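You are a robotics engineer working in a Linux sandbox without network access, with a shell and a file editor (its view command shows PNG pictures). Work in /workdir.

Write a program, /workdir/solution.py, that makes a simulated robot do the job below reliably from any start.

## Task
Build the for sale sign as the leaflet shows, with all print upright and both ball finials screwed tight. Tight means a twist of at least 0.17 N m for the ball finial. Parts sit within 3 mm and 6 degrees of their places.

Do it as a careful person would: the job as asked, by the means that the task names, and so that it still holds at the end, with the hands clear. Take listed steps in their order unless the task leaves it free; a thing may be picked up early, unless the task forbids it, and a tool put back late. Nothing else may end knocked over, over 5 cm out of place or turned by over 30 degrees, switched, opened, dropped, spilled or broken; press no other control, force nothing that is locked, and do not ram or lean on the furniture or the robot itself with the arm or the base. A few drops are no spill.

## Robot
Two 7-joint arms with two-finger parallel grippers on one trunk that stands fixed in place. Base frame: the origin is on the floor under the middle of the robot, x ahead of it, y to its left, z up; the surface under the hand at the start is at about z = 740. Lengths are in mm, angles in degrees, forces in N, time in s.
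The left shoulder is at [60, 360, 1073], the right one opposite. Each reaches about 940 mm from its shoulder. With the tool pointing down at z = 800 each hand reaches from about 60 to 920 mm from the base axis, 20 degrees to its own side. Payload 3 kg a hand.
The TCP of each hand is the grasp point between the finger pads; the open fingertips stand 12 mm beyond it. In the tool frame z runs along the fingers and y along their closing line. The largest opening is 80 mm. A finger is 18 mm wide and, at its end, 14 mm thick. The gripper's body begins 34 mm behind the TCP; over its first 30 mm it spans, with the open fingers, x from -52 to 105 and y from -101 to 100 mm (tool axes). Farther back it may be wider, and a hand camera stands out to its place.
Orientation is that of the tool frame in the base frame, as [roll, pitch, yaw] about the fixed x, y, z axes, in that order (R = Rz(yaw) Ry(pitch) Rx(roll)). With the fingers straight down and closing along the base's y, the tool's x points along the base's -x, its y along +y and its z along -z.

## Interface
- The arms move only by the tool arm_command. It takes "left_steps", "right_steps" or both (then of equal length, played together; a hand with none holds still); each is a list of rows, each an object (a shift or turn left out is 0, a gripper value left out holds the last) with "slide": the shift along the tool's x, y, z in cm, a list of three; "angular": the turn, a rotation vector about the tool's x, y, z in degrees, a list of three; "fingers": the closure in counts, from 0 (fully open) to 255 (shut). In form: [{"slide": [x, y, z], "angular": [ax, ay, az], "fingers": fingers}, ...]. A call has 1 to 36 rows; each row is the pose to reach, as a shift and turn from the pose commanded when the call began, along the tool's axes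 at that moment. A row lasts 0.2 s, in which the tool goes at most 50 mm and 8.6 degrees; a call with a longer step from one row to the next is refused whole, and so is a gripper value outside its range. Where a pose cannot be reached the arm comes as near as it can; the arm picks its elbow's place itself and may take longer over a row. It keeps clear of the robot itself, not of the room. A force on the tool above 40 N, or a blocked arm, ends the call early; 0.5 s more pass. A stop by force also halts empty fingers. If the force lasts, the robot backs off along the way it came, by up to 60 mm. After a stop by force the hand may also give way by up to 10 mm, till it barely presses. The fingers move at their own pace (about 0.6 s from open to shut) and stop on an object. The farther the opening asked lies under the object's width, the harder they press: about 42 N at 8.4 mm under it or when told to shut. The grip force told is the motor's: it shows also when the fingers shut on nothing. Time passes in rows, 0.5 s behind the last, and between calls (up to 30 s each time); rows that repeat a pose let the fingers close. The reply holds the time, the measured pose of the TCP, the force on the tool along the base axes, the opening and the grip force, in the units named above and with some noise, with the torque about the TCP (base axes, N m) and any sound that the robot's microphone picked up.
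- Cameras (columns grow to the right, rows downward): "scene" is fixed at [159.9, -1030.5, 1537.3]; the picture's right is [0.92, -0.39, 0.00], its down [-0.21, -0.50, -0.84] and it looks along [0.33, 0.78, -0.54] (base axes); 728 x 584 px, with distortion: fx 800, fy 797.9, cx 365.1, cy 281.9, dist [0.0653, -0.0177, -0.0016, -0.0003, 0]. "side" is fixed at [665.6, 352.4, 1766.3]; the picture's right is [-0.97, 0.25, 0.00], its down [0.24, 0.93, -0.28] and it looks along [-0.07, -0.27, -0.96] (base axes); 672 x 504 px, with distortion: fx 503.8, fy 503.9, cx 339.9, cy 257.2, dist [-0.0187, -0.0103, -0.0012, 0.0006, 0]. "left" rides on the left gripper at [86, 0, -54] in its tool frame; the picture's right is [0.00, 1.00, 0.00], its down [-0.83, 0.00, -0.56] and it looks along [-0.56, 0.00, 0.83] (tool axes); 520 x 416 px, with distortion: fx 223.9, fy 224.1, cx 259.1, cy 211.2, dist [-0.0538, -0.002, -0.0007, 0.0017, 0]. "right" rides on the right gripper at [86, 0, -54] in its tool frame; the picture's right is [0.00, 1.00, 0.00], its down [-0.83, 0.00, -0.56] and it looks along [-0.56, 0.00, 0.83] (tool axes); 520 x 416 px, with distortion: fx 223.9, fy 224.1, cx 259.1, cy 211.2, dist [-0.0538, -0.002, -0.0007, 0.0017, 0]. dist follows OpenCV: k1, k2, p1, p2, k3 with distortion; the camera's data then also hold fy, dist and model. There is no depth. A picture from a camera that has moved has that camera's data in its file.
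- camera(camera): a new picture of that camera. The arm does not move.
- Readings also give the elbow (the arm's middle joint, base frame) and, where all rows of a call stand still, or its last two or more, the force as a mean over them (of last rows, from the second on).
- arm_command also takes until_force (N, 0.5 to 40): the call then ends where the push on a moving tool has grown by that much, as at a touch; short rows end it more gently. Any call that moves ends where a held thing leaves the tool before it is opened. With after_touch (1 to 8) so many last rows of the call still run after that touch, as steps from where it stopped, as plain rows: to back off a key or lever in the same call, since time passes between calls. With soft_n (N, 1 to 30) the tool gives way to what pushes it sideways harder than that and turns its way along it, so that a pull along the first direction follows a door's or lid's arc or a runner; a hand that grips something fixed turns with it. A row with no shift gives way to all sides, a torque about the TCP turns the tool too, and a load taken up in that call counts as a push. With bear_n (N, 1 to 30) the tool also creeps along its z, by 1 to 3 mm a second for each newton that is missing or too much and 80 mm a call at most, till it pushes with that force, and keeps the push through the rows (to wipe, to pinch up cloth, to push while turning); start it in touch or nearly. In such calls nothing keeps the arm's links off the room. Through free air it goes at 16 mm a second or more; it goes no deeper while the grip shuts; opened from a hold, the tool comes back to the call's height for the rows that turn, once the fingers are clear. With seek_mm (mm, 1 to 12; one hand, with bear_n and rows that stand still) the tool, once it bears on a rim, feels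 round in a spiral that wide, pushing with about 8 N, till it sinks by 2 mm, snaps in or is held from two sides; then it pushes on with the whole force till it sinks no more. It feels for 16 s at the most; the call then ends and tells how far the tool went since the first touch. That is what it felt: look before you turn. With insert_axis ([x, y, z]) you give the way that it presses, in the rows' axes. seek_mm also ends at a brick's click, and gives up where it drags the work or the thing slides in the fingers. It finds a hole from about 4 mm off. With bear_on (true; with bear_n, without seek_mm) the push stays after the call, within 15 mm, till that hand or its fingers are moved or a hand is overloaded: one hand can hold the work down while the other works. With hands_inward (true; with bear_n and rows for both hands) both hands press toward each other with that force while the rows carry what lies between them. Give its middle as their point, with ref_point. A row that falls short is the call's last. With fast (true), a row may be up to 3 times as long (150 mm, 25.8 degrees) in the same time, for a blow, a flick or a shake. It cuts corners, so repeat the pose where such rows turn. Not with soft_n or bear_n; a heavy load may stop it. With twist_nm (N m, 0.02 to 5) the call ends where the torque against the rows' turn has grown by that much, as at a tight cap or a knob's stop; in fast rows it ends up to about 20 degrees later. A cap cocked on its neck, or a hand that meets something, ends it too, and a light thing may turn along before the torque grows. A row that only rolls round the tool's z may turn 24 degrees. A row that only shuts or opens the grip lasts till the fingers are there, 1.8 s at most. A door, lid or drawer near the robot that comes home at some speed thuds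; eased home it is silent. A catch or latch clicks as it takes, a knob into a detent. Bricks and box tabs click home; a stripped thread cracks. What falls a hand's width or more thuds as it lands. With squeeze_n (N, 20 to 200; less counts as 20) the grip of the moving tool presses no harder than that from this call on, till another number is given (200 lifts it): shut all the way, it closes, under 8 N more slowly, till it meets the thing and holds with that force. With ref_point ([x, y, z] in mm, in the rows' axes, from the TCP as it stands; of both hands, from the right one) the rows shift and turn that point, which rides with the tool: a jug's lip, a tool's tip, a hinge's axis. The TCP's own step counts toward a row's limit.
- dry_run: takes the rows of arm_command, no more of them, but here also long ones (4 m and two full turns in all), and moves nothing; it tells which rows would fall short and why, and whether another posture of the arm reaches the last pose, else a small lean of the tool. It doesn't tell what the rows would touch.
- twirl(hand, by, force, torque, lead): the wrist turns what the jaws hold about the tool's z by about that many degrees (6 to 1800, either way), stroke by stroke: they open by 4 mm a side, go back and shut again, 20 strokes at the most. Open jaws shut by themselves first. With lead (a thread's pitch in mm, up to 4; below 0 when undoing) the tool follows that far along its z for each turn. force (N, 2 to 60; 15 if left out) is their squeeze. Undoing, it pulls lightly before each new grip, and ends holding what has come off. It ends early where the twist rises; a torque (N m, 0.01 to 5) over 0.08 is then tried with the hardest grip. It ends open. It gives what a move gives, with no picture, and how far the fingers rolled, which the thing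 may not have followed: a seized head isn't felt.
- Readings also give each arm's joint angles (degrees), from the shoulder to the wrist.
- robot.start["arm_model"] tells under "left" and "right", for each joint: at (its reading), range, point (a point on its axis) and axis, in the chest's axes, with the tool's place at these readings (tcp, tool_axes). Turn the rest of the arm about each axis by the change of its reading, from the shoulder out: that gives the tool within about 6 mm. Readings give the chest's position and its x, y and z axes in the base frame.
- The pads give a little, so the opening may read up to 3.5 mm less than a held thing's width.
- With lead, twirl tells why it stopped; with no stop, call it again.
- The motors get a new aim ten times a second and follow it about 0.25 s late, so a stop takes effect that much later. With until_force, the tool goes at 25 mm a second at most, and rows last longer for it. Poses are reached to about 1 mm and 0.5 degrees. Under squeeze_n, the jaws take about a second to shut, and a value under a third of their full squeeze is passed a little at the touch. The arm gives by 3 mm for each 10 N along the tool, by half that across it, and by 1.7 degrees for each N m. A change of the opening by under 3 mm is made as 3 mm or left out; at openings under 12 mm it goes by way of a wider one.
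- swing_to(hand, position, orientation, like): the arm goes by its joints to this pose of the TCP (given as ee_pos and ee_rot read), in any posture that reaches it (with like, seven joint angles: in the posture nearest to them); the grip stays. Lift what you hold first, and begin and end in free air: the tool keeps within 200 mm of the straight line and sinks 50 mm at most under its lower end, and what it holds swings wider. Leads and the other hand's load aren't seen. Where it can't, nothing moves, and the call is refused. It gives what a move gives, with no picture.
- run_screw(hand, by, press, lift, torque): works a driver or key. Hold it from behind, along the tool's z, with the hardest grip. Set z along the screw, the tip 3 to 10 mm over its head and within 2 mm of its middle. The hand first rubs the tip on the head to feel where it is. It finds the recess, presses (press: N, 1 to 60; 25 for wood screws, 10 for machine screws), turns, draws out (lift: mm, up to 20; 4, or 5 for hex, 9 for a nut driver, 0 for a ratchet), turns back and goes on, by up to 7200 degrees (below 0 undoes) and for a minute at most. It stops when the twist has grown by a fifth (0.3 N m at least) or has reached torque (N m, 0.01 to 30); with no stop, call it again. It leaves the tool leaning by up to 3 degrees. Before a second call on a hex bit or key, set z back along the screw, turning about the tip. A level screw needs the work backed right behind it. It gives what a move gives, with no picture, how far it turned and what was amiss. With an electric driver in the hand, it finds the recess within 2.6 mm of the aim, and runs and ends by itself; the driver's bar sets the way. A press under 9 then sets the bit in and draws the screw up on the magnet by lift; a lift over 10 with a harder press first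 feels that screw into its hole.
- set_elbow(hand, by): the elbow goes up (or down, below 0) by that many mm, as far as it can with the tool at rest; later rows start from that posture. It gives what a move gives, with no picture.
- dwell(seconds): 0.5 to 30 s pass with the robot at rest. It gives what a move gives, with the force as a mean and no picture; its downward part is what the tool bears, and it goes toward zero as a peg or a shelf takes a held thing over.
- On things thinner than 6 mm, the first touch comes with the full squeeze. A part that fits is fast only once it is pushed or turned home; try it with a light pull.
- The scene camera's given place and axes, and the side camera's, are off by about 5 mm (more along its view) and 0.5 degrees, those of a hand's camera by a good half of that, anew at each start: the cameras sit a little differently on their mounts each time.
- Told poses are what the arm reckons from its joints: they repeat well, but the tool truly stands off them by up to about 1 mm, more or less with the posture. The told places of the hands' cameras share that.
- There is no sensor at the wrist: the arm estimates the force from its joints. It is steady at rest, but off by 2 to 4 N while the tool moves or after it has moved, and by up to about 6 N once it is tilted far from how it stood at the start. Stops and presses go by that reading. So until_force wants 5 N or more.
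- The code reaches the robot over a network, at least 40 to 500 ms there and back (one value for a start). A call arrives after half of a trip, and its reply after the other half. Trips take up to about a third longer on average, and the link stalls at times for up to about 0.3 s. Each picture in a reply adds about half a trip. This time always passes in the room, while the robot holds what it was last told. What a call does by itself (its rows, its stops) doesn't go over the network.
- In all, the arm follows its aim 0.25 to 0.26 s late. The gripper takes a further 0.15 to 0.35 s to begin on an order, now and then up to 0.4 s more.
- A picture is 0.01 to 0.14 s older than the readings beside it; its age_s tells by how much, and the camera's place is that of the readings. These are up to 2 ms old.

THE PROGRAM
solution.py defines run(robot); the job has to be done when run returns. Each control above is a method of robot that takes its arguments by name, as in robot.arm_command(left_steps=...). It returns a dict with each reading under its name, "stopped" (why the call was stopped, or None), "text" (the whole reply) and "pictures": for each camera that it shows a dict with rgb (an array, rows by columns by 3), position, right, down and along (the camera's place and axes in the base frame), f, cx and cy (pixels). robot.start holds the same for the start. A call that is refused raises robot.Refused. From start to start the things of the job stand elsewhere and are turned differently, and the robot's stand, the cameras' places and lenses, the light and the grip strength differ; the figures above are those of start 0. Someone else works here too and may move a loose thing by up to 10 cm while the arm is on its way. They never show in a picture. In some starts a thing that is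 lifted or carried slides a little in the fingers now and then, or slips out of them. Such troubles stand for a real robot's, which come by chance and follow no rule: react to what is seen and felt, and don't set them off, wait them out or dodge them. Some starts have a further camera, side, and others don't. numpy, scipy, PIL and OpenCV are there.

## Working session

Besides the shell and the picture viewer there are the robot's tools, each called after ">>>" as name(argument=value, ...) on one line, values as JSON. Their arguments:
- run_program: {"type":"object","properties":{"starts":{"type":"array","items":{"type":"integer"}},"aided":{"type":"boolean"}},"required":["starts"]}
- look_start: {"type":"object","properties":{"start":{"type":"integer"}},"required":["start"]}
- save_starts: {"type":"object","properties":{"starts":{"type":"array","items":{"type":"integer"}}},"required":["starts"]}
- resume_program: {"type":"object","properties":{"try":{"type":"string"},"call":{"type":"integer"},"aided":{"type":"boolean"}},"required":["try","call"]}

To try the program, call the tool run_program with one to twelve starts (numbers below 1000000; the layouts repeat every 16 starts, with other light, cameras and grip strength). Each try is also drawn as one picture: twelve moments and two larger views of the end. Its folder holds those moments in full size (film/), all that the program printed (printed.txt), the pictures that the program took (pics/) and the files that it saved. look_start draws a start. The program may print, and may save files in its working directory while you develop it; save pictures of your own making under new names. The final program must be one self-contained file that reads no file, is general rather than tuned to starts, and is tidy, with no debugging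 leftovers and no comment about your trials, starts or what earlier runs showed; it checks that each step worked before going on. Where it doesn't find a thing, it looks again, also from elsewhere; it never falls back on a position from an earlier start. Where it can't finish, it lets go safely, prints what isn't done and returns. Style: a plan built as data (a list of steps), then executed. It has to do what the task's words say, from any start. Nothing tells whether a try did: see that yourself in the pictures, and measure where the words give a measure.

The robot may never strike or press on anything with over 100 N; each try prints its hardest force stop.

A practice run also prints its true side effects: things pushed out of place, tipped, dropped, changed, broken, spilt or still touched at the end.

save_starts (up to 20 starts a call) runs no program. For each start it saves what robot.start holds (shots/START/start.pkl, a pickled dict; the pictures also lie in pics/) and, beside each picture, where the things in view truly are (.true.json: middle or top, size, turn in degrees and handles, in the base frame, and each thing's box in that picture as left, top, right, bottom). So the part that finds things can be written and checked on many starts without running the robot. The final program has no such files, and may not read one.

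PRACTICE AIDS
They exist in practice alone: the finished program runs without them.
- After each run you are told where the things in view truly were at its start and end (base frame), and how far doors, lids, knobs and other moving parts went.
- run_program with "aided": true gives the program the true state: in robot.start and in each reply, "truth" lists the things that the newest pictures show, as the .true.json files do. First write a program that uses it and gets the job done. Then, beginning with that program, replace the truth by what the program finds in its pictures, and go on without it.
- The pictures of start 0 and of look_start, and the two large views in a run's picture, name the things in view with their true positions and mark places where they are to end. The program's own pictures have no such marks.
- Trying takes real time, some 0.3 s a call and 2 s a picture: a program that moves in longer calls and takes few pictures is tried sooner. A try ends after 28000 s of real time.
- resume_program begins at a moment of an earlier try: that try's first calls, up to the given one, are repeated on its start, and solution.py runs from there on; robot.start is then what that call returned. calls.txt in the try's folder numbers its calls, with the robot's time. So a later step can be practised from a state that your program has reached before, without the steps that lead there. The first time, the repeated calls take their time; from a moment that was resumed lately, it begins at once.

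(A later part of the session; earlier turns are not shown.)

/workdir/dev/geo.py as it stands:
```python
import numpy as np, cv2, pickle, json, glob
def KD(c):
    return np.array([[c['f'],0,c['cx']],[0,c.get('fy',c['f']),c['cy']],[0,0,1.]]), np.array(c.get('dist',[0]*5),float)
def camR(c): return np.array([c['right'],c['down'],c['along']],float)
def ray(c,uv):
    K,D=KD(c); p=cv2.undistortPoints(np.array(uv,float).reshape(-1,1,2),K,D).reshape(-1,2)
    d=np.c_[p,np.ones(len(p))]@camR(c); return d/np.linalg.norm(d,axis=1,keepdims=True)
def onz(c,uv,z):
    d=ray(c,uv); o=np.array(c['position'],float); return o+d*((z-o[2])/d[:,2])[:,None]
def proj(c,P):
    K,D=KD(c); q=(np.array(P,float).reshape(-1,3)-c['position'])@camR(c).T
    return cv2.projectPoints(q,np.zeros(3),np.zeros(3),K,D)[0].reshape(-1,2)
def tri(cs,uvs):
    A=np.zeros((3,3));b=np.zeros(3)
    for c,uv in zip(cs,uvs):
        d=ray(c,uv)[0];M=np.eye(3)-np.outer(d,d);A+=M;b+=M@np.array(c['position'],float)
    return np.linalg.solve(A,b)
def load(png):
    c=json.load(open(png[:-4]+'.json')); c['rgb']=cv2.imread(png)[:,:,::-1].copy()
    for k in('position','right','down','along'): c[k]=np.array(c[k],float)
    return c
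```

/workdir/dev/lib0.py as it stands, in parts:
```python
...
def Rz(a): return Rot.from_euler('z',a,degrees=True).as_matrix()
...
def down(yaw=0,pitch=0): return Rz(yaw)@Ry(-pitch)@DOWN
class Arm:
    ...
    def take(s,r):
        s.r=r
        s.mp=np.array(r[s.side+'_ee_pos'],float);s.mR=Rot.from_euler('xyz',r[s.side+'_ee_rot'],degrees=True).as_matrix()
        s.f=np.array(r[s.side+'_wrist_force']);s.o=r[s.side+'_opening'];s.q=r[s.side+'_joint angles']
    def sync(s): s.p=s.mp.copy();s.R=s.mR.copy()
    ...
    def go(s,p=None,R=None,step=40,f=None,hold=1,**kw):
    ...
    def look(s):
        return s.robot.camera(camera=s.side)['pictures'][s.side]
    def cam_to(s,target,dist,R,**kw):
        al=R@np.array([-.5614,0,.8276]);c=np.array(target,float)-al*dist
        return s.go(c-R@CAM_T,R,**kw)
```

View /workdir/tmp/a.png

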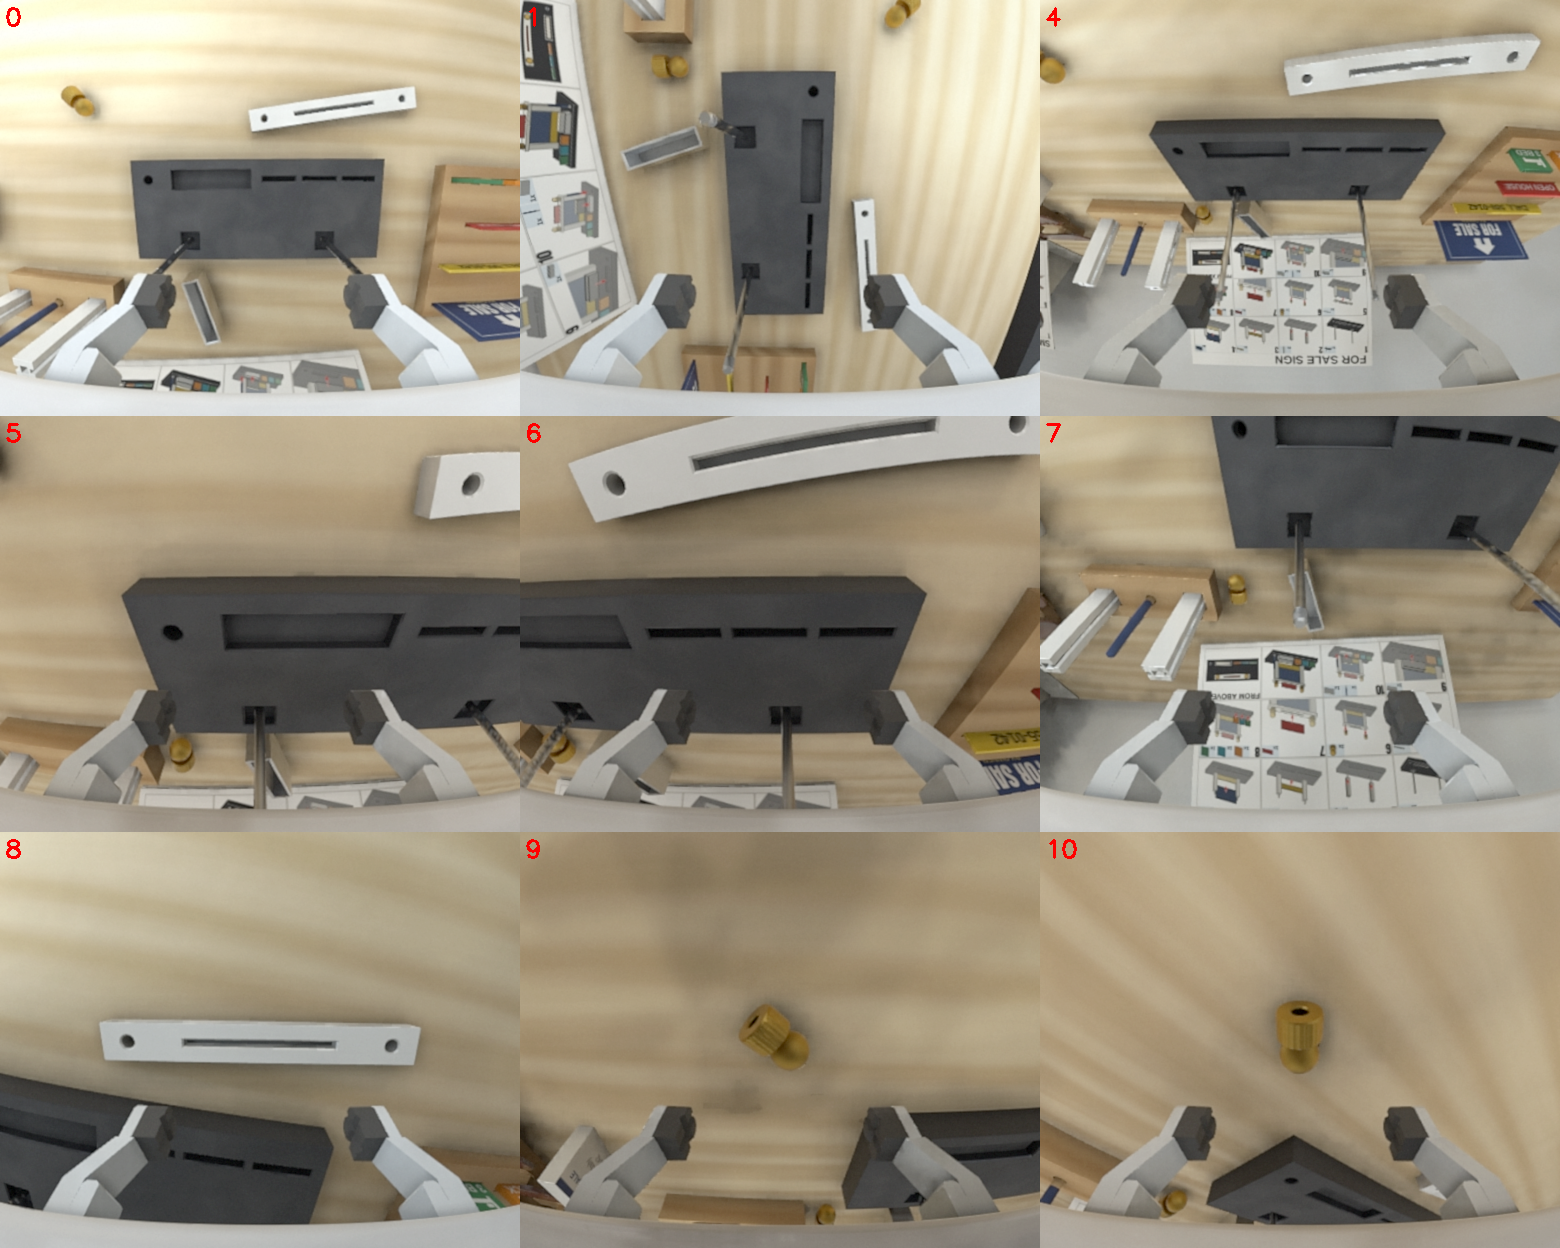

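View /workdir/tmp/b.png

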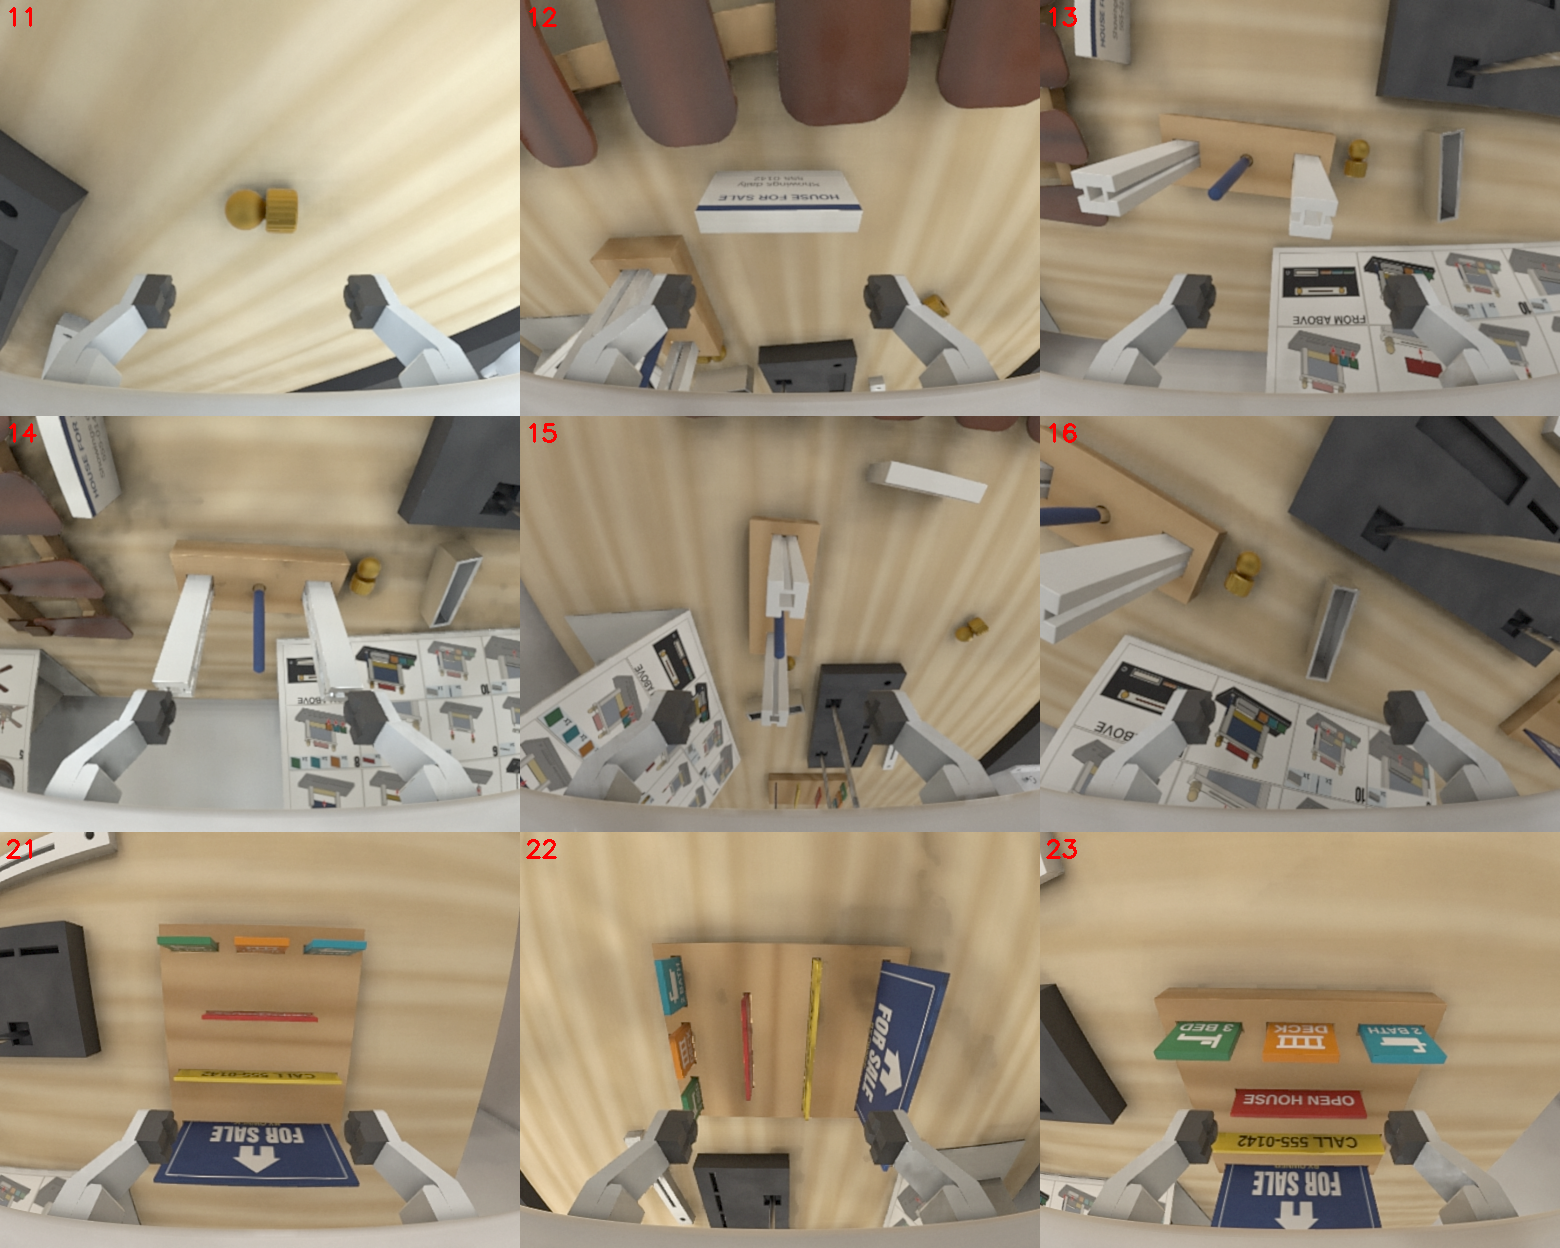

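```bash
cd /workdir
cat > dev/meas.py <<'E'
import numpy as np, cv2, pickle
from scipy.spatial.transform import Rotation as Rot
from scipy.optimize import least_squares
from scipy.ndimage import map_coordinates, gaussian_filter
def camera(c,m):
    R=np.array([c['right'],c['down'],c['along']],float); U,_,Vt=np.linalg.svd(R);R=U@Vt
    return np.array(c['position'])+R.T@m[3:], Rot.from_rotvec(np.radians(m[:3])).as_matrix()@R
def proj(c,m,P):
    o,R=camera(c,m);q=(P-o)@R.T;x=q[:,0]/q[:,2];y=q[:,1]/q[:,2];k1,k2,p1,p2,k3=c['dist'];r2=x*x+y*y;g=1+k1*r2+k2*r2*r2
    return np.c_[c['f']*(x*g+2*p1*x*y+p2*(r2+2*x*x))+c['cx'],c['fy']*(y*g+p1*(r2+2*y*y)+2*p2*x*y)+c['cy']]
def rect(cx,cy,w,h,z,n=14,e=.12):
    t=np.linspace(-.5+e,.5-e,n);P=[];T=[]
    for s in(-.5,.5):
        P+=[np.c_[cx+t*w,np.full(n,cy+s*h),np.full(n,z)],np.c_[np.full(n,cx+s*w),cy+t*h,np.full(n,z)]];T+=[np.tile([1.,0,0],(n,1)),np.tile([0,1.,0],(n,1))]
    return np.vstack(P),np.vstack(T)
def grip_mask(c):
    m=np.zeros(c['rgb'].shape[:2],np.uint8)
    cv2.fillPoly(m,[np.array([(30,380),(55,340),(135,268),(182,268),(182,335),(125,380),(130,390),(390,390),(338,335),(338,268),(385,268),(465,340),(490,370),(520,365),(520,416),(0,416),(0,370)])],1);return m
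def search(c,uv,n,rng,gam=1.0):
    if 'g' not in c: c['g']=(c['rgb']/255.)**gam;c['m']=grip_mask(c)
    s=np.arange(-rng-1,rng+1.01,.25);X=uv[:,None,:]+n[:,None,:]*s[None,:,None]
    pr=np.stack([map_coordinates(c['g'][...,k],[X[...,1],X[...,0]],order=3,mode='nearest') for k in range(3)],-1)
    g=np.linalg.norm(pr[:,4:]-pr[:,:-4],axis=2);s=s[2:-2];i=np.clip(g.argmax(1),1,g.shape[1]-2);r=np.arange(len(g))
    a,b,d=g[r,i-1],g[r,i],g[r,i+1];off=s[i]+.25*np.clip(.5*(a-d)/(a-2*b+d-1e-9),-1,1)
    h,w=c['m'].shape;ok=(uv[:,0]>4)&(uv[:,0]<w-5)&(uv[:,1]>4)&(uv[:,1]<h-5)
    ok&=c['m'][np.clip(uv[:,1],0,h-1).astype(int),np.clip(uv[:,0],0,w-1).astype(int)]==0
    return off,b,ok&(abs(off)<rng)
def rectify(c,m,org,ex,ey,w,h,res):
    u,v=np.meshgrid(np.arange(-w/2,w/2,res),np.arange(h/2,-h/2,-res));P=org+u.reshape(-1,1)*ex+v.reshape(-1,1)*ey
    uv=proj(c,m,P).reshape(*u.shape,2).astype(np.float32);return cv2.remap(c['rgb'],uv[...,0],uv[...,1],cv2.INTER_CUBIC)
E
cat > dev/m1.py <<'E'
from meas import *
Pc=pickle.load(open('../runs/004_start0/close0.pkl','rb'))
ids=[0,1,2,3,4,5,6,7,13,14,16,17,18,19,20]
def box_sil(size,o):
    # silhouette edges of a box standing on z=0, eye o in its frame
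    h=np.array(size)/2;c=np.array([0,0,h[2]]);P=[];T=[]
    for a in range(3):
        b,d=[k for k in range(3) if k!=a]
        for sb in(-1,1):
            for sd in(-1,1):
                if (sb*(o-c)[b]>h[b])!=(sd*(o-c)[d]>h[d]):
                    n=max(3,int(size[a]/6));p=np.zeros((n,3));p[:,a]=np.linspace(-.9,.9,n)*h[a];p[:,b]=sb*h[b];p[:,d]=sd*h[d];P.append(p+c);T.append(np.tile(np.eye(3)[a],(n,1)))
    return np.vstack(P),np.vstack(T)
def world(x,P): return P@Rot.from_euler('z',x[3],degrees=True).as_matrix().T+x[:3]
for gam in (2.2,1.0):
  for c in Pc: c.pop('g',0)
  x=np.r_[638,-2,740,-90,np.zeros(12),0]
  M=lambda x,c:x[4:10] if c['side']=='right' else x[10:16]
  for rng in(8,5,3,2,2):
    obs=[]
    for i in ids:
        c=Pc[i];o=(camera(c,M(x,c))[0]-x[:3])@Rot.from_euler('z',x[3],degrees=True).as_matrix()
        P,T=box_sil([320,130,20],o);W=world(x,P);o_,R_=camera(c,M(x,c));q=(W-o_)@R_.T;k=np.hypot(q[:,0],q[:,1])<1.6*q[:,2];P,T=P[k],T[k]
        uv=proj(c,M(x,c),world(x,P));t=proj(c,M(x,c),world(x,P+T*.1))-uv;n=np.c_[t[:,1],-t[:,0]];n/=np.linalg.norm(n,axis=1)[:,None]
        n*=np.sign(((proj(c,M(x,c),world(x,P*.999+[0,0,.01]))-uv)*-n).sum(1))[:,None]
        off,b,ok=search(c,uv,n,rng,gam);ok&=b>.05
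        obs.append((c,P[ok],n[ok],(uv*n).sum(1)[ok]+off[ok]))
    f=lambda x:np.concatenate([(proj(c,M(x,c),world(x,P))*n).sum(1)-d+x[16] for c,P,n,d in obs])
    x=least_squares(f,x,loss='cauchy',f_scale=.3).x
  print(gam,np.round(x,2),np.median(abs(f(x))))
  print([round(float(np.median(abs((proj(c,M(x,c),world(x,P))*n).sum(1)-d+x[16]))),2) for c,P,n,d in obs])
np.save('x0.npy',x)
R=Rot.from_euler('z',x[3],degrees=True).as_matrix();out=[]
for i in (0,2,5,6):
    im=rectify(Pc[i],M(x,Pc[i]),x[:3]+[0,0,20],R[:,0],R[:,1],340,150,.25)
    out.append((255*np.clip(im/110.,0,1)**.8).astype(np.uint8))
o=np.vstack([out[0],out[2][330:],out[3][330:]])[:,:,::-1].copy()
for u in range(-160,161,20): cv2.putText(o,str(u),(int((u+170)*4)-10,14),0,.4,(0,0,255));cv2.line(o,((u+170)*4,16),((u+170)*4,26),(0,0,255))
cv2.imwrite('../tmp/a.png',o)
E
cd dev; python3 m1.py
```

```text
2.2 [ 6.3702e+02 -2.2600e+00  7.4289e+02 -8.9530e+01 -1.2000e-01 -3.9000e-01
  2.0000e-01 -9.8000e-01  2.3100e+00  1.5400e+00 -3.0000e-02 -1.7000e-01
  2.5000e-01 -6.8000e-01 -8.1000e-01  9.0000e-02  1.2000e-01] 0.19961628449174681
[0.26, 0.16, 0.21, 0.17, 0.21, 0.19, 0.37, 0.34, 0.8, 0.82, 0.29, 0.17, 0.17, 0.35, 0.13]
1.0 [ 6.3704e+02 -2.3700e+00  7.4271e+02 -8.9400e+01 -1.0000e-02 -5.4000e-01
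  3.3000e-01 -1.8100e+00  1.7100e+00  1.7800e+00 -5.0000e-02 -1.7000e-01
  3.8000e-01 -7.2000e-01 -8.2000e-01  2.5000e-01 -1.2000e-01] 0.2173544157792019
[0.28, 0.18, 0.27, 0.17, 0.3, 0.6, 0.21, 0.46, 1.14, 0.29, 0.16, 0.19, 0.16, 0.32, 0.13]
```

View /workdir/tmp/a.png

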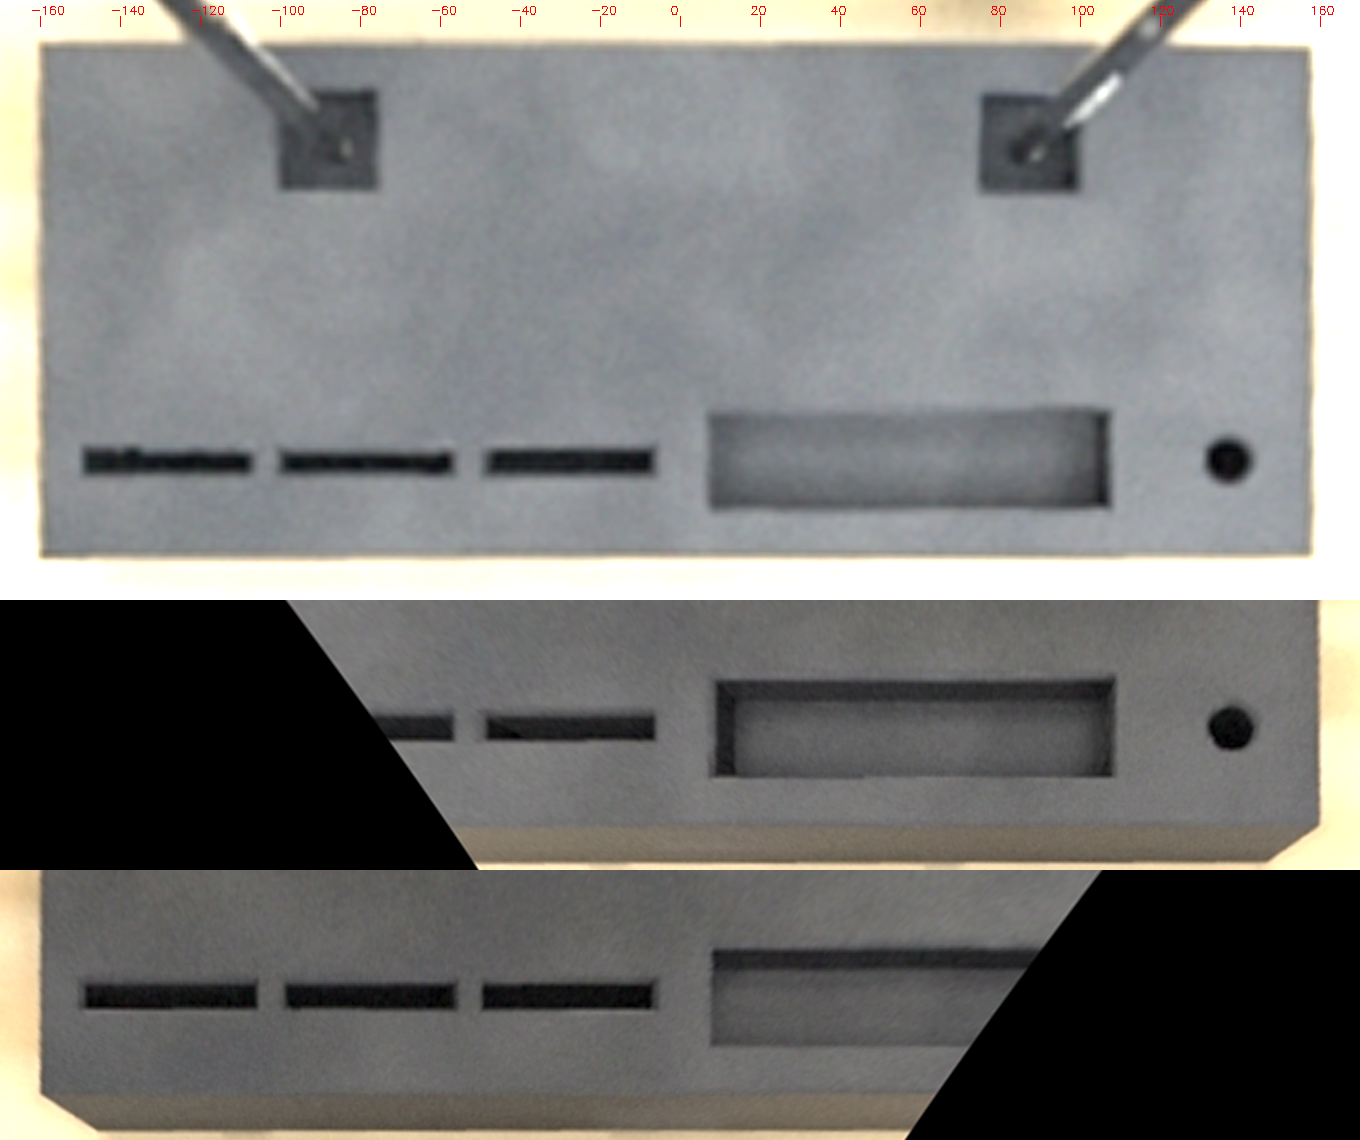

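```bash
cd /workdir/dev; cat > m2.py <<'E'
from meas import *
np.set_printoptions(suppress=True,linewidth=200,precision=2)
Pc=pickle.load(open('../runs/004_start0/close0.pkl','rb'))
ids=[0,1,2,3,4,5,6,7,13,14,16,17,18,19,20]
def box_sil(size,o):
    h=np.array(size)/2;c=np.array([0,0,h[2]]);P=[];T=[]
    for a in range(3):
        b,d=[k for k in range(3) if k!=a]
        for sb in(-1,1):
            for sd in(-1,1):
                if (sb*(o-c)[b]>h[b])!=(sd*(o-c)[d]>h[d]):
                    n=[50,22,3][a];p=np.zeros((n,3));p[:,a]=np.linspace(-.9,.9,n)*h[a];p[:,b]=sb*h[b];p[:,d]=sd*h[d];P.append(p+c);T.append(np.tile(np.eye(3)[a],(n,1)))
    return np.vstack(P),np.vstack(T)
def world(x,P): return P@Rot.from_euler('z',x[3],degrees=True).as_matrix().T+x[:3]
names='H sx sp sy sw sh rx ry rw rh px py pw hx hy hd'.split()
g0=np.array([22,-78,50,-40,43,7,59,-40,100,25,88,38,25,138,-40,11.5])
def model(g,o):
    H,sx,sp,sy,sw,sh,rx,ry,rw,rh,px,py,pw,hx,hy,hd=g
    L=[box_sil([320,130,H],o)]+[rect(sx+k*sp,sy,sw,sh,H,6,.25) for k in(-1,0,1)]+[rect(rx,ry,rw,rh,H,12),rect(px,py,pw,pw,H,5,.2),rect(-px,py,pw,pw,H,5,.2)]
    a=np.arange(12)*np.pi/6;L.append((np.c_[hx+hd/2*np.cos(a),hy+hd/2*np.sin(a),np.full(12,H)],np.c_[-np.sin(a),np.cos(a),0*a]))
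    return np.vstack([l[0] for l in L]),np.vstack([l[1] for l in L]),len(L[0][0])
x=np.r_[np.load('x0.npy'),g0,np.zeros(3*len(ids))];x[2]=740
M=lambda x,c:(x[4:10] if c['side']=='right' else x[10:16])+np.r_[0,0,0,x[33+3*c['i']:36+3*c['i']]]
for k,i in enumerate(ids):Pc[i]['i']=k
for rng in(3,2,1.5,1.5):
    obs=[]
    for i in ids:
        c=Pc[i];o=(camera(c,M(x,c))[0]-x[:3])@Rot.from_euler('z',x[3],degrees=True).as_matrix()
        P,T,ns=model(x[17:33],o);W=world(x,P);o_,R_=camera(c,M(x,c));q=(W-o_)@R_.T;k=np.hypot(q[:,0],q[:,1])<1.6*q[:,2]
        uv=proj(c,M(x,c),world(x,P));t=proj(c,M(x,c),world(x,P+T*.1))-uv;n=np.c_[t[:,1],-t[:,0]];n/=np.linalg.norm(n,axis=1)[:,None]
        n*=np.sign(((proj(c,M(x,c),world(x,P*.999+[0,0,.01]))-uv)*-n).sum(1))[:,None]
        off,b,ok=search(c,np.nan_to_num(uv).clip(-9,600),n,rng,1.);ok&=(b>.025)&k
        obs.append((c,o,ok,n[ok],(uv*n).sum(1)[ok]+off[ok],(np.arange(len(P))<ns)[ok]))
    r1=lambda x:[(proj(c,M(x,c),world(x,model(x[17:33],o)[0][ok]))*n).sum(1)-d+x[16]*s for c,o,ok,n,d,s in obs]
    f=lambda x:np.concatenate(r1(x)+[x[33:]*.4,[(x[2]-740)*.05]])
    x=least_squares(f,x,loss='cauchy',f_scale=.4,max_nfev=12).x
print(x[:4],x[4:10],x[10:16],x[16],dict(zip(names,np.round(x[17:33],2).tolist())),np.median(abs(f(x))))
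print(x[33:].reshape(-1,3).T);print([round(float(np.median(abs(r))),2) for r in r1(x)])
np.save('x1.npy',x)
E
time python3 m2.py
```

```text
[637.06  -2.15 740.4  -89.48] [ 0.01 -0.23  0.29 -0.22  1.79  0.06] [-0.14 -0.15  0.29 -0.5  -0.09 -0.91] -0.09552235453954878 {'H': 23.2, 'sx': -77.77, 'sp': 49.88, 'sy': -40.21, 'sw': 42.61, 'sh': 6.66, 'rx': 57.96, 'ry': -40.21, 'rw': 100.44, 'rh': 24.88, 'px': 87.9, 'py': 39.76, 'pw': 25.26, 'hx': 138.11, 'hy': -40.25, 'hd': 11.55} 0.18721062868046984
[[-0.26  0.08  0.72  0.01  0.63  0.   -0.38  0.24 -0.3  -0.34 -0.09  0.33 -0.   -0.56  0.13]
 [ 0.07 -0.56  0.11  0.27  0.41 -0.26 -0.49 -0.09  0.3   0.15 -0.05  0.1  -0.52 -0.17  0.71]
 [ 0.26  0.09  0.16 -0.02  0.06 -0.21  0.28  0.27 -0.01 -0.65 -0.43  0.18 -0.52  0.1   0.14]]
[0.18, 0.15, 0.16, 0.15, 0.22, 0.25, 0.22, 0.2, 0.16, 0.22, 0.26, 0.19, 0.24, 0.26, 0.14]
real	0m25.757s
user	0m29.106s
sys	0m0.162s
```

```bash
cd /workdir/dev; cat > m3.py <<'E'
from meas import *
Pc=pickle.load(open('../runs/004_start0/close0.pkl','rb'));x=np.load('x1.npy')
M=lambda c:(x[4:10] if c['side']=='right' else x[10:16])
def ax(a): a=np.radians(a);return np.array([np.cos(a),np.sin(a),0]),np.array([-np.sin(a),np.cos(a),0])
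def cut(i,org,ex,ey,w,h,res=.125,lo=0,hi=255):
    im=rectify(Pc[i],M(Pc[i]),np.array(org,float),ex,ey,w,h,res);im=np.clip((im.astype(float)-lo)*255/(hi-lo),0,255).astype(np.uint8)[:,:,::-1].copy()
    for u in range(-200,201,5):
        X=int((u+w/2)/res);Y=int((h/2-u)/res);L=14 if u%10==0 else 7
        cv2.line(im,(X,0),(X,L),(0,0,255));cv2.line(im,(0,Y),(L,Y),(0,0,255))
        if u%10==0: cv2.putText(im,str(u),(X-10,26),0,.35,(0,0,255));cv2.putText(im,str(u),(15,Y+4),0,.35,(0,0,255))
    return im
Z=np.array([0,0,1.])
r1=np.hstack([cut(13,[776,-229,883],*ax(-94),40,40,lo=100,hi=220),cut(15,[768,-348,883],*ax(-94),40,40,lo=100,hi=220),cut(11,[499,-233,752],*ax(46),50,40),cut(7,[677,-90,904],ax(-90)[0],Z,30,40)])
r2=cut(8,[509,93,754],*ax(-81),224,36,.175,lo=40,hi=230)
r3=np.hstack([cut(16,[777,-77,774],*ax(16),110,40),cut(10,np.array([499,-233,752])-ax(46)[0]*19.5,ax(46)[1],Z,50,40)])
r4=cut(6,[509,93,754],*ax(-81),224,36,.175,lo=40,hi=230)
cv2.imwrite('../tmp/a.png',np.vstack([r[:,:1280] for r in(r1,r2,r4,r3)]))
E
python3 m3.py
```

```text
(no output)
```

View /workdir/tmp/a.png

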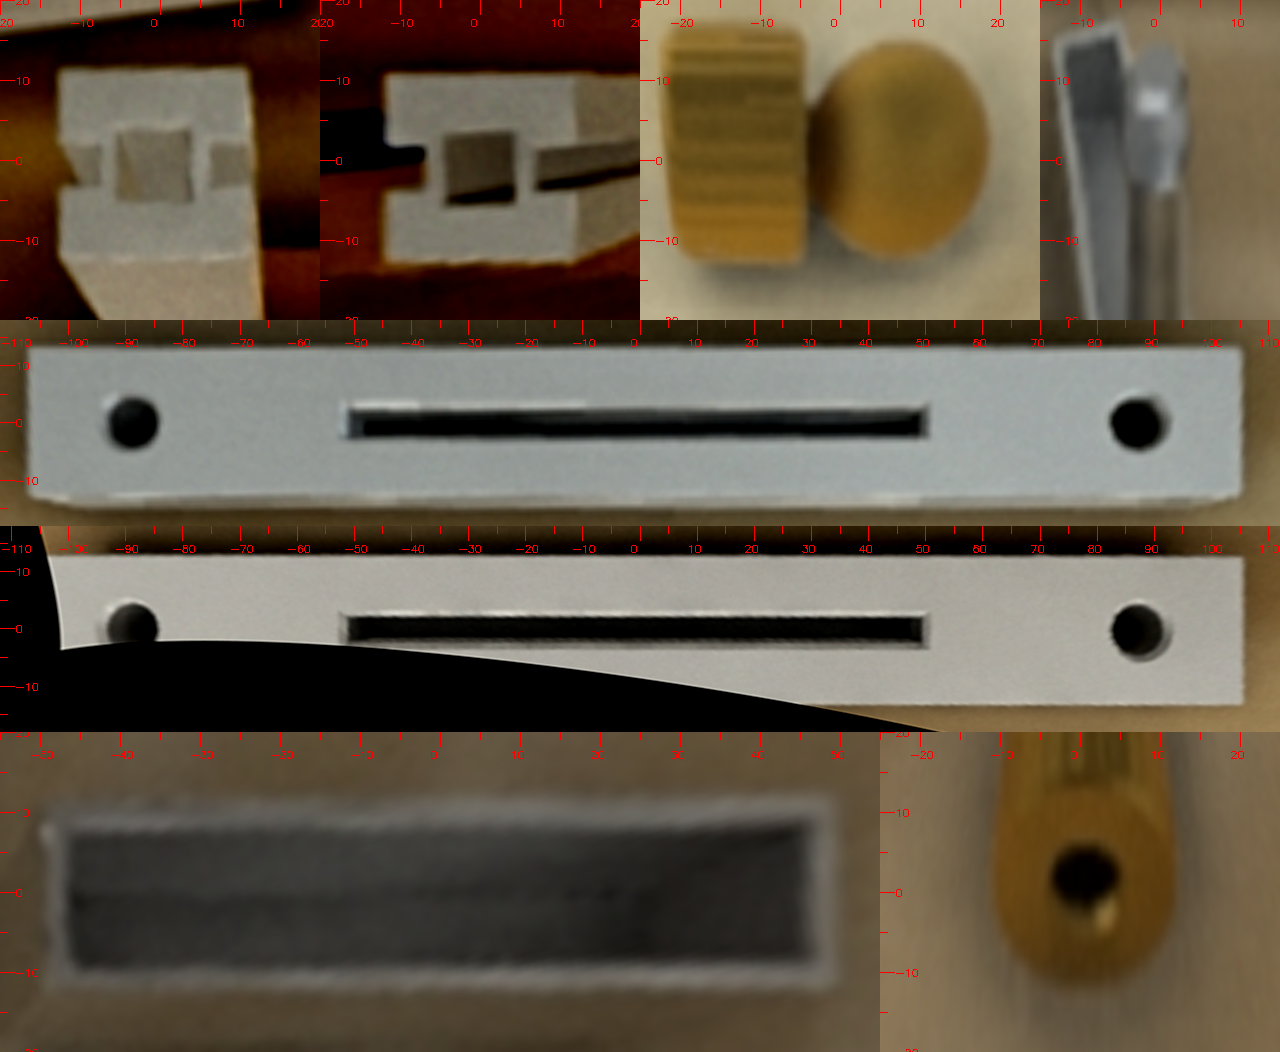

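```bash
cd /workdir
cat dev/lib0.py > solution.py; cat >> solution.py <<'E'
def run(robot):
    L=Arm(robot,'left');R=Arm(robot,'right')
    pics=[]
    def swing(A,p,Rm,like=None):
        r=robot.swing_to(hand=A.side,position=list(map(float,p)),orientation=list(map(float,Rot.from_matrix(Rm).as_euler('xyz',degrees=True))))
        A.take(r);A.sync();print('swing',A.mp,A.q,r['stopped'],r['time']);return r
    def shot(tag):
        c=L.look();c.update(tp=L.mp,tR=L.mR,tag=tag,side='left',op=R.mp,oR=R.mR,oq=R.q,oo=R.o);pics.append(c)
    L.go([450,420,1150])
    H=np.array([[-1,0,0],[0,0,-1],[0,1,0.]]).T   # tool z = +y, closing line vertical
    H[:,1]=np.cross(H[:,2],H[:,0])
    print(swing(R,[500,40,1000],H)['text'])
    L.cam_to([500,-30,1000],330,down(0,-30));shot('side')
    R.go(None,H@Rz(90),hold=2);shot('front')
    R.go(f=255,hold=6);shot('front shut')
    R.go(None,H@Rz(0),f=0);R.go(None,H@Rz(-90),hold=2);shot('back')
    L.cam_to([500,20,1000],200,down(0,-30));shot('back near')
    L.go([450,420,1150],down())
    swing(R,[500,-200,1050],down())
    # base: grip the right rod and lift a little, then drag
    R.go([678,-90,960],down());R.go([678,-90,895])
    r=robot.dwell(seconds=1);print('rest',r['right_wrist_force'],r['right_ft_torque'])
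    r=R.go(f=255,hold=6);print(R.o,r['right_gripper_force'],R.f)
    for dz in (2,5,10,0):
        R.go([678,-90,895+dz],step=3);r=robot.dwell(seconds=1);print(dz,r['right_ee_pos'],r['right_wrist_force'],r['right_ft_torque'])
    for k in range(1,5):
        r=R.go([678-15*k,-90,895],step=3);print(k,r['right_ee_pos'],r['right_wrist_force'],r['right_ft_torque'])
    R.go(f=0,hold=5);R.go(R.p+[0,0,120])
    pickle.dump(pics,open('hand.pkl','wb'))
E
```

```text
(no output)
```

>>> run_program(starts=[0])

```text
start 0: the program ran to its end; ended at 69 s after 33 calls; force stops 0; side effects: none; picture: runs/005_start0/film.png
truly, at the start (base frame, mm): sign base middle [638.0, -2.0, 827.0], turned -90.0 degrees; phone strip middle [718.0, 334.0, 762.0], turned -91.0 degrees; for sale panel middle [778.0, 333.0, 792.0], turned -91.0 degrees; open house plate middle [658.0, 335.0, 765.0], turned -91.0 degrees; green feature tile middle [597.0, 276.0, 769.0], turned -91.0 degrees; teal feature tile middle [599.0, 396.0, 769.0], turned -91.0 degrees; orange feature tile middle [598.0, 336.0, 769.0], turned -91.0 degrees; grooved post middle [776.0, -229.0, 816.0], turned -94.0 degrees; grooved post middle [768.0, -348.0, 816.0], turned -94.0 degrees; top rail middle [509.0, 93.0, 747.0], turned -81.0 degrees; card holder middle [777.0, -77.0, 757.0], turned 16.0 degrees; business card pack middle [642.0, -411.0, 765.0], turned -8.0 degrees; desk pen middle [772.0, -288.0, 806.0], turned -94.0 degrees; ball finial middle [499.0, -233.0, 752.0], turned 46.0 degrees; ball finial middle [765.0, -173.0, 752.0], turned 178.0 degrees; slotted panel holder middle [688.0, 335.0, 750.0], turned -91.0 degrees
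truly, at the end (base frame, mm): sign base middle [602.0, -1.0, 827.0], turned -102.0 degrees; phone strip middle [718.0, 334.0, 762.0], turned -91.0 degrees; for sale panel middle [778.0, 333.0, 792.0], turned -91.0 degrees; open house plate middle [658.0, 335.0, 765.0], turned -91.0 degrees; green feature tile middle [597.0, 276.0, 769.0], turned -91.0 degrees; teal feature tile middle [599.0, 396.0, 769.0], turned -91.0 degrees; orange feature tile middle [598.0, 336.0, 769.0], turned -91.0 degrees; grooved post middle [776.0, -229.0, 816.0], turned -94.0 degrees; grooved post middle [768.0, -348.0, 816.0], turned -94.0 degrees; top rail middle [507.0, 94.0, 747.0], turned -82.0 degrees; card holder middle [777.0, -77.0, 757.0], turned 16.0 degrees; business card pack middle [642.0, -411.0, 765.0], turned -8.0 degrees; desk pen middle [772.0, -288.0, 806.0], turned -94.0 degrees; ball finial middle [499.0, -233.0, 752.0], turned 46.0 degrees; ball finial middle [765.0, -173.0, 752.0], turned 178.0 degrees; post holder middle [772.0, -288.0, 754.0], turned -94.0 degrees
swing [499.8  39.4 999.9] [-11.5, 19.9, 39.1, 131.1, 106.3, 66.4, -62.8] None 5.4
time: 5.4
left_ee_pos: [450.4, 419.8, 1150.2]
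left_ee_rot: [180.0, 0.0, -179.9]
left_wrist_force: [0.3, -0.8, 0.0]
left_ft_torque: [-0.11, -0.05, 0.09]
left_opening: 80.0
left_gripper_force: 0.0
left_joint angles: [-2.7, -29.7, -5.1, 136.3, -2.6, 73.4, -6.3]
left_elbow: [-26.1, 363.0, 1388.0]
right_ee_pos: [499.8, 39.4, 999.9]
right_ee_rot: [90.0, -0.3, -179.9]
right_wrist_force: [2.2, 1.5, 0.8]
right_ft_torque: [-0.27, 0.0, 0.46]
right_opening: 80.0
right_gripper_force: 0.0
right_joint angles: [-11.5, 19.9, 39.1, 131.1, 106.3, 66.4, -62.8]
right_elbow: [235.1, -342.2, 1348.0]
chest position: [-0.0, -0.1, 1073.2]
chest axes: [[1.0, 0.0, -0.0001], [0.0, 1.0, 0.0001], [0.0001, -0.0001, 1.0]]
swing [ 499.8 -200.1 1050.5] [-53.6, -34.2, 66.9, 133.5, 34.7, 65.8, -6.7] None 34.5
rest [-0.1, 0.0, 1.0] [0.14, 0.04, 0.1]
7.6 42.5 [0.3 1.6 1.1]
2 [677.9, -90.2, 893.8] [-0.1, 0.0, -4.8] [0.15, 0.18, 0.07]
5 [678.0, -90.2, 894.1] [-0.3, 0.5, -13.6] [0.16, 0.08, 0.08]
10 [678.1, -89.9, 898.4] [-1.1, 1.9, -17.5] [-0.2, -0.18, 0.23]
0 [679.5, -92.2, 893.9] [0.1, -3.7, -4.6] [-0.01, 0.04, 0.23]
1 [667.1, -95.4, 893.9] [5.8, -8.5, -5.6] [-0.09, 0.28, -0.04]
2 [651.2, -95.2, 893.7] [3.6, -9.0, -6.5] [0.07, -0.06, 0.18]
3 [636.1, -95.3, 893.5] [4.1, -9.6, -6.2] [0.0, 0.23, -0.01]
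4 [622.0, -95.0, 893.8] [4.8, -9.9, -5.7] [0.08, 0.21, 0.12]
```

```bash
cd /workdir/dev; cat > m4.py <<'E'
from meas import *
Pc=pickle.load(open('../runs/005_start0/hand.pkl','rb'));x=np.load('x1.npy')
def cut(i,ex,res=.6,w=330,h=380):
    c=Pc[i];org=c['op']+c['oR']@np.array([0,0,-160.])
    im=rectify(c,x[10:16],org,c['oR'][:,ex],-c['oR'][:,2],w,h,res)[:,:,::-1].copy()
    for u in range(-160,161,20):
        X=int((u+w/2)/res);cv2.line(im,(X,0),(X,im.shape[0]),(0,0,255) if u==0 else (255,160,160),1) if u%40==0 else 0;cv2.putText(im,str(u),(X-10,12),0,.35,(0,0,255))
    for v in range(-20,341,20):
        Y=int((h/2-(v-160))/res);cv2.line(im,(0,Y),(im.shape[1],Y),(255,160,160),1) if v%40==0 else 0;cv2.putText(im,str(-v),(2,Y),0,.35,(0,0,255))
    print(c['oq'],c['position'],c['op'])
    return im
cv2.imwrite('../tmp/a.png',np.hstack([cut(0,0),cut(1,1),cut(3,1)]))
E
python3 m4.py; cat ../runs/005_start0/calls.txt | tr '\n' ';'
```

```text
[-11.5, 19.9, 39.1, 131.1, 106.3, 66.4, -62.8] [ 475.5  -30.7 1327.9] [499.8  39.4 999.9]
[-14.3, 20.8, 42.1, 131.0, 105.7, 65.2, 26.4] [ 475.5  -30.6 1328.1] [ 500.1   39.9 1000. ]
[-7.2, 18.8, 34.5, 131.2, 107.3, 68.0, -152.9] [ 475.5  -30.6 1328.1] [ 500.1   39.8 1000.4]
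1 1.9 s arm_command;2 5.4 s swing_to;3 9.0 s arm_command;4 9.2 s camera;5 13.0 s arm_command;6 13.3 s camera;7 16.6 s arm_command;8 16.9 s camera;9 20.5 s arm_command;10 24.1 s arm_command;11 24.4 s camera;12 26.4 s arm_command;13 26.7 s camera;14 30.1 s arm_command;15 34.5 s swing_to;16 36.8 s arm_command;17 38.2 s arm_command;18 40.0 s dwell;19 43.0 s arm_command;20 44.2 s arm_command;21 46.0 s dwell;22 47.2 s arm_command;23 49.0 s dwell;24 50.4 s arm_command;25 52.2 s dwell;26 54.0 s arm_command;27 55.8 s dwell;28 57.9 s arm_command;29 59.9 s arm_command;30 61.9 s arm_command;31 63.9 s arm_command;32 67.5 s arm_command;33 69.1 s arm_command;
```

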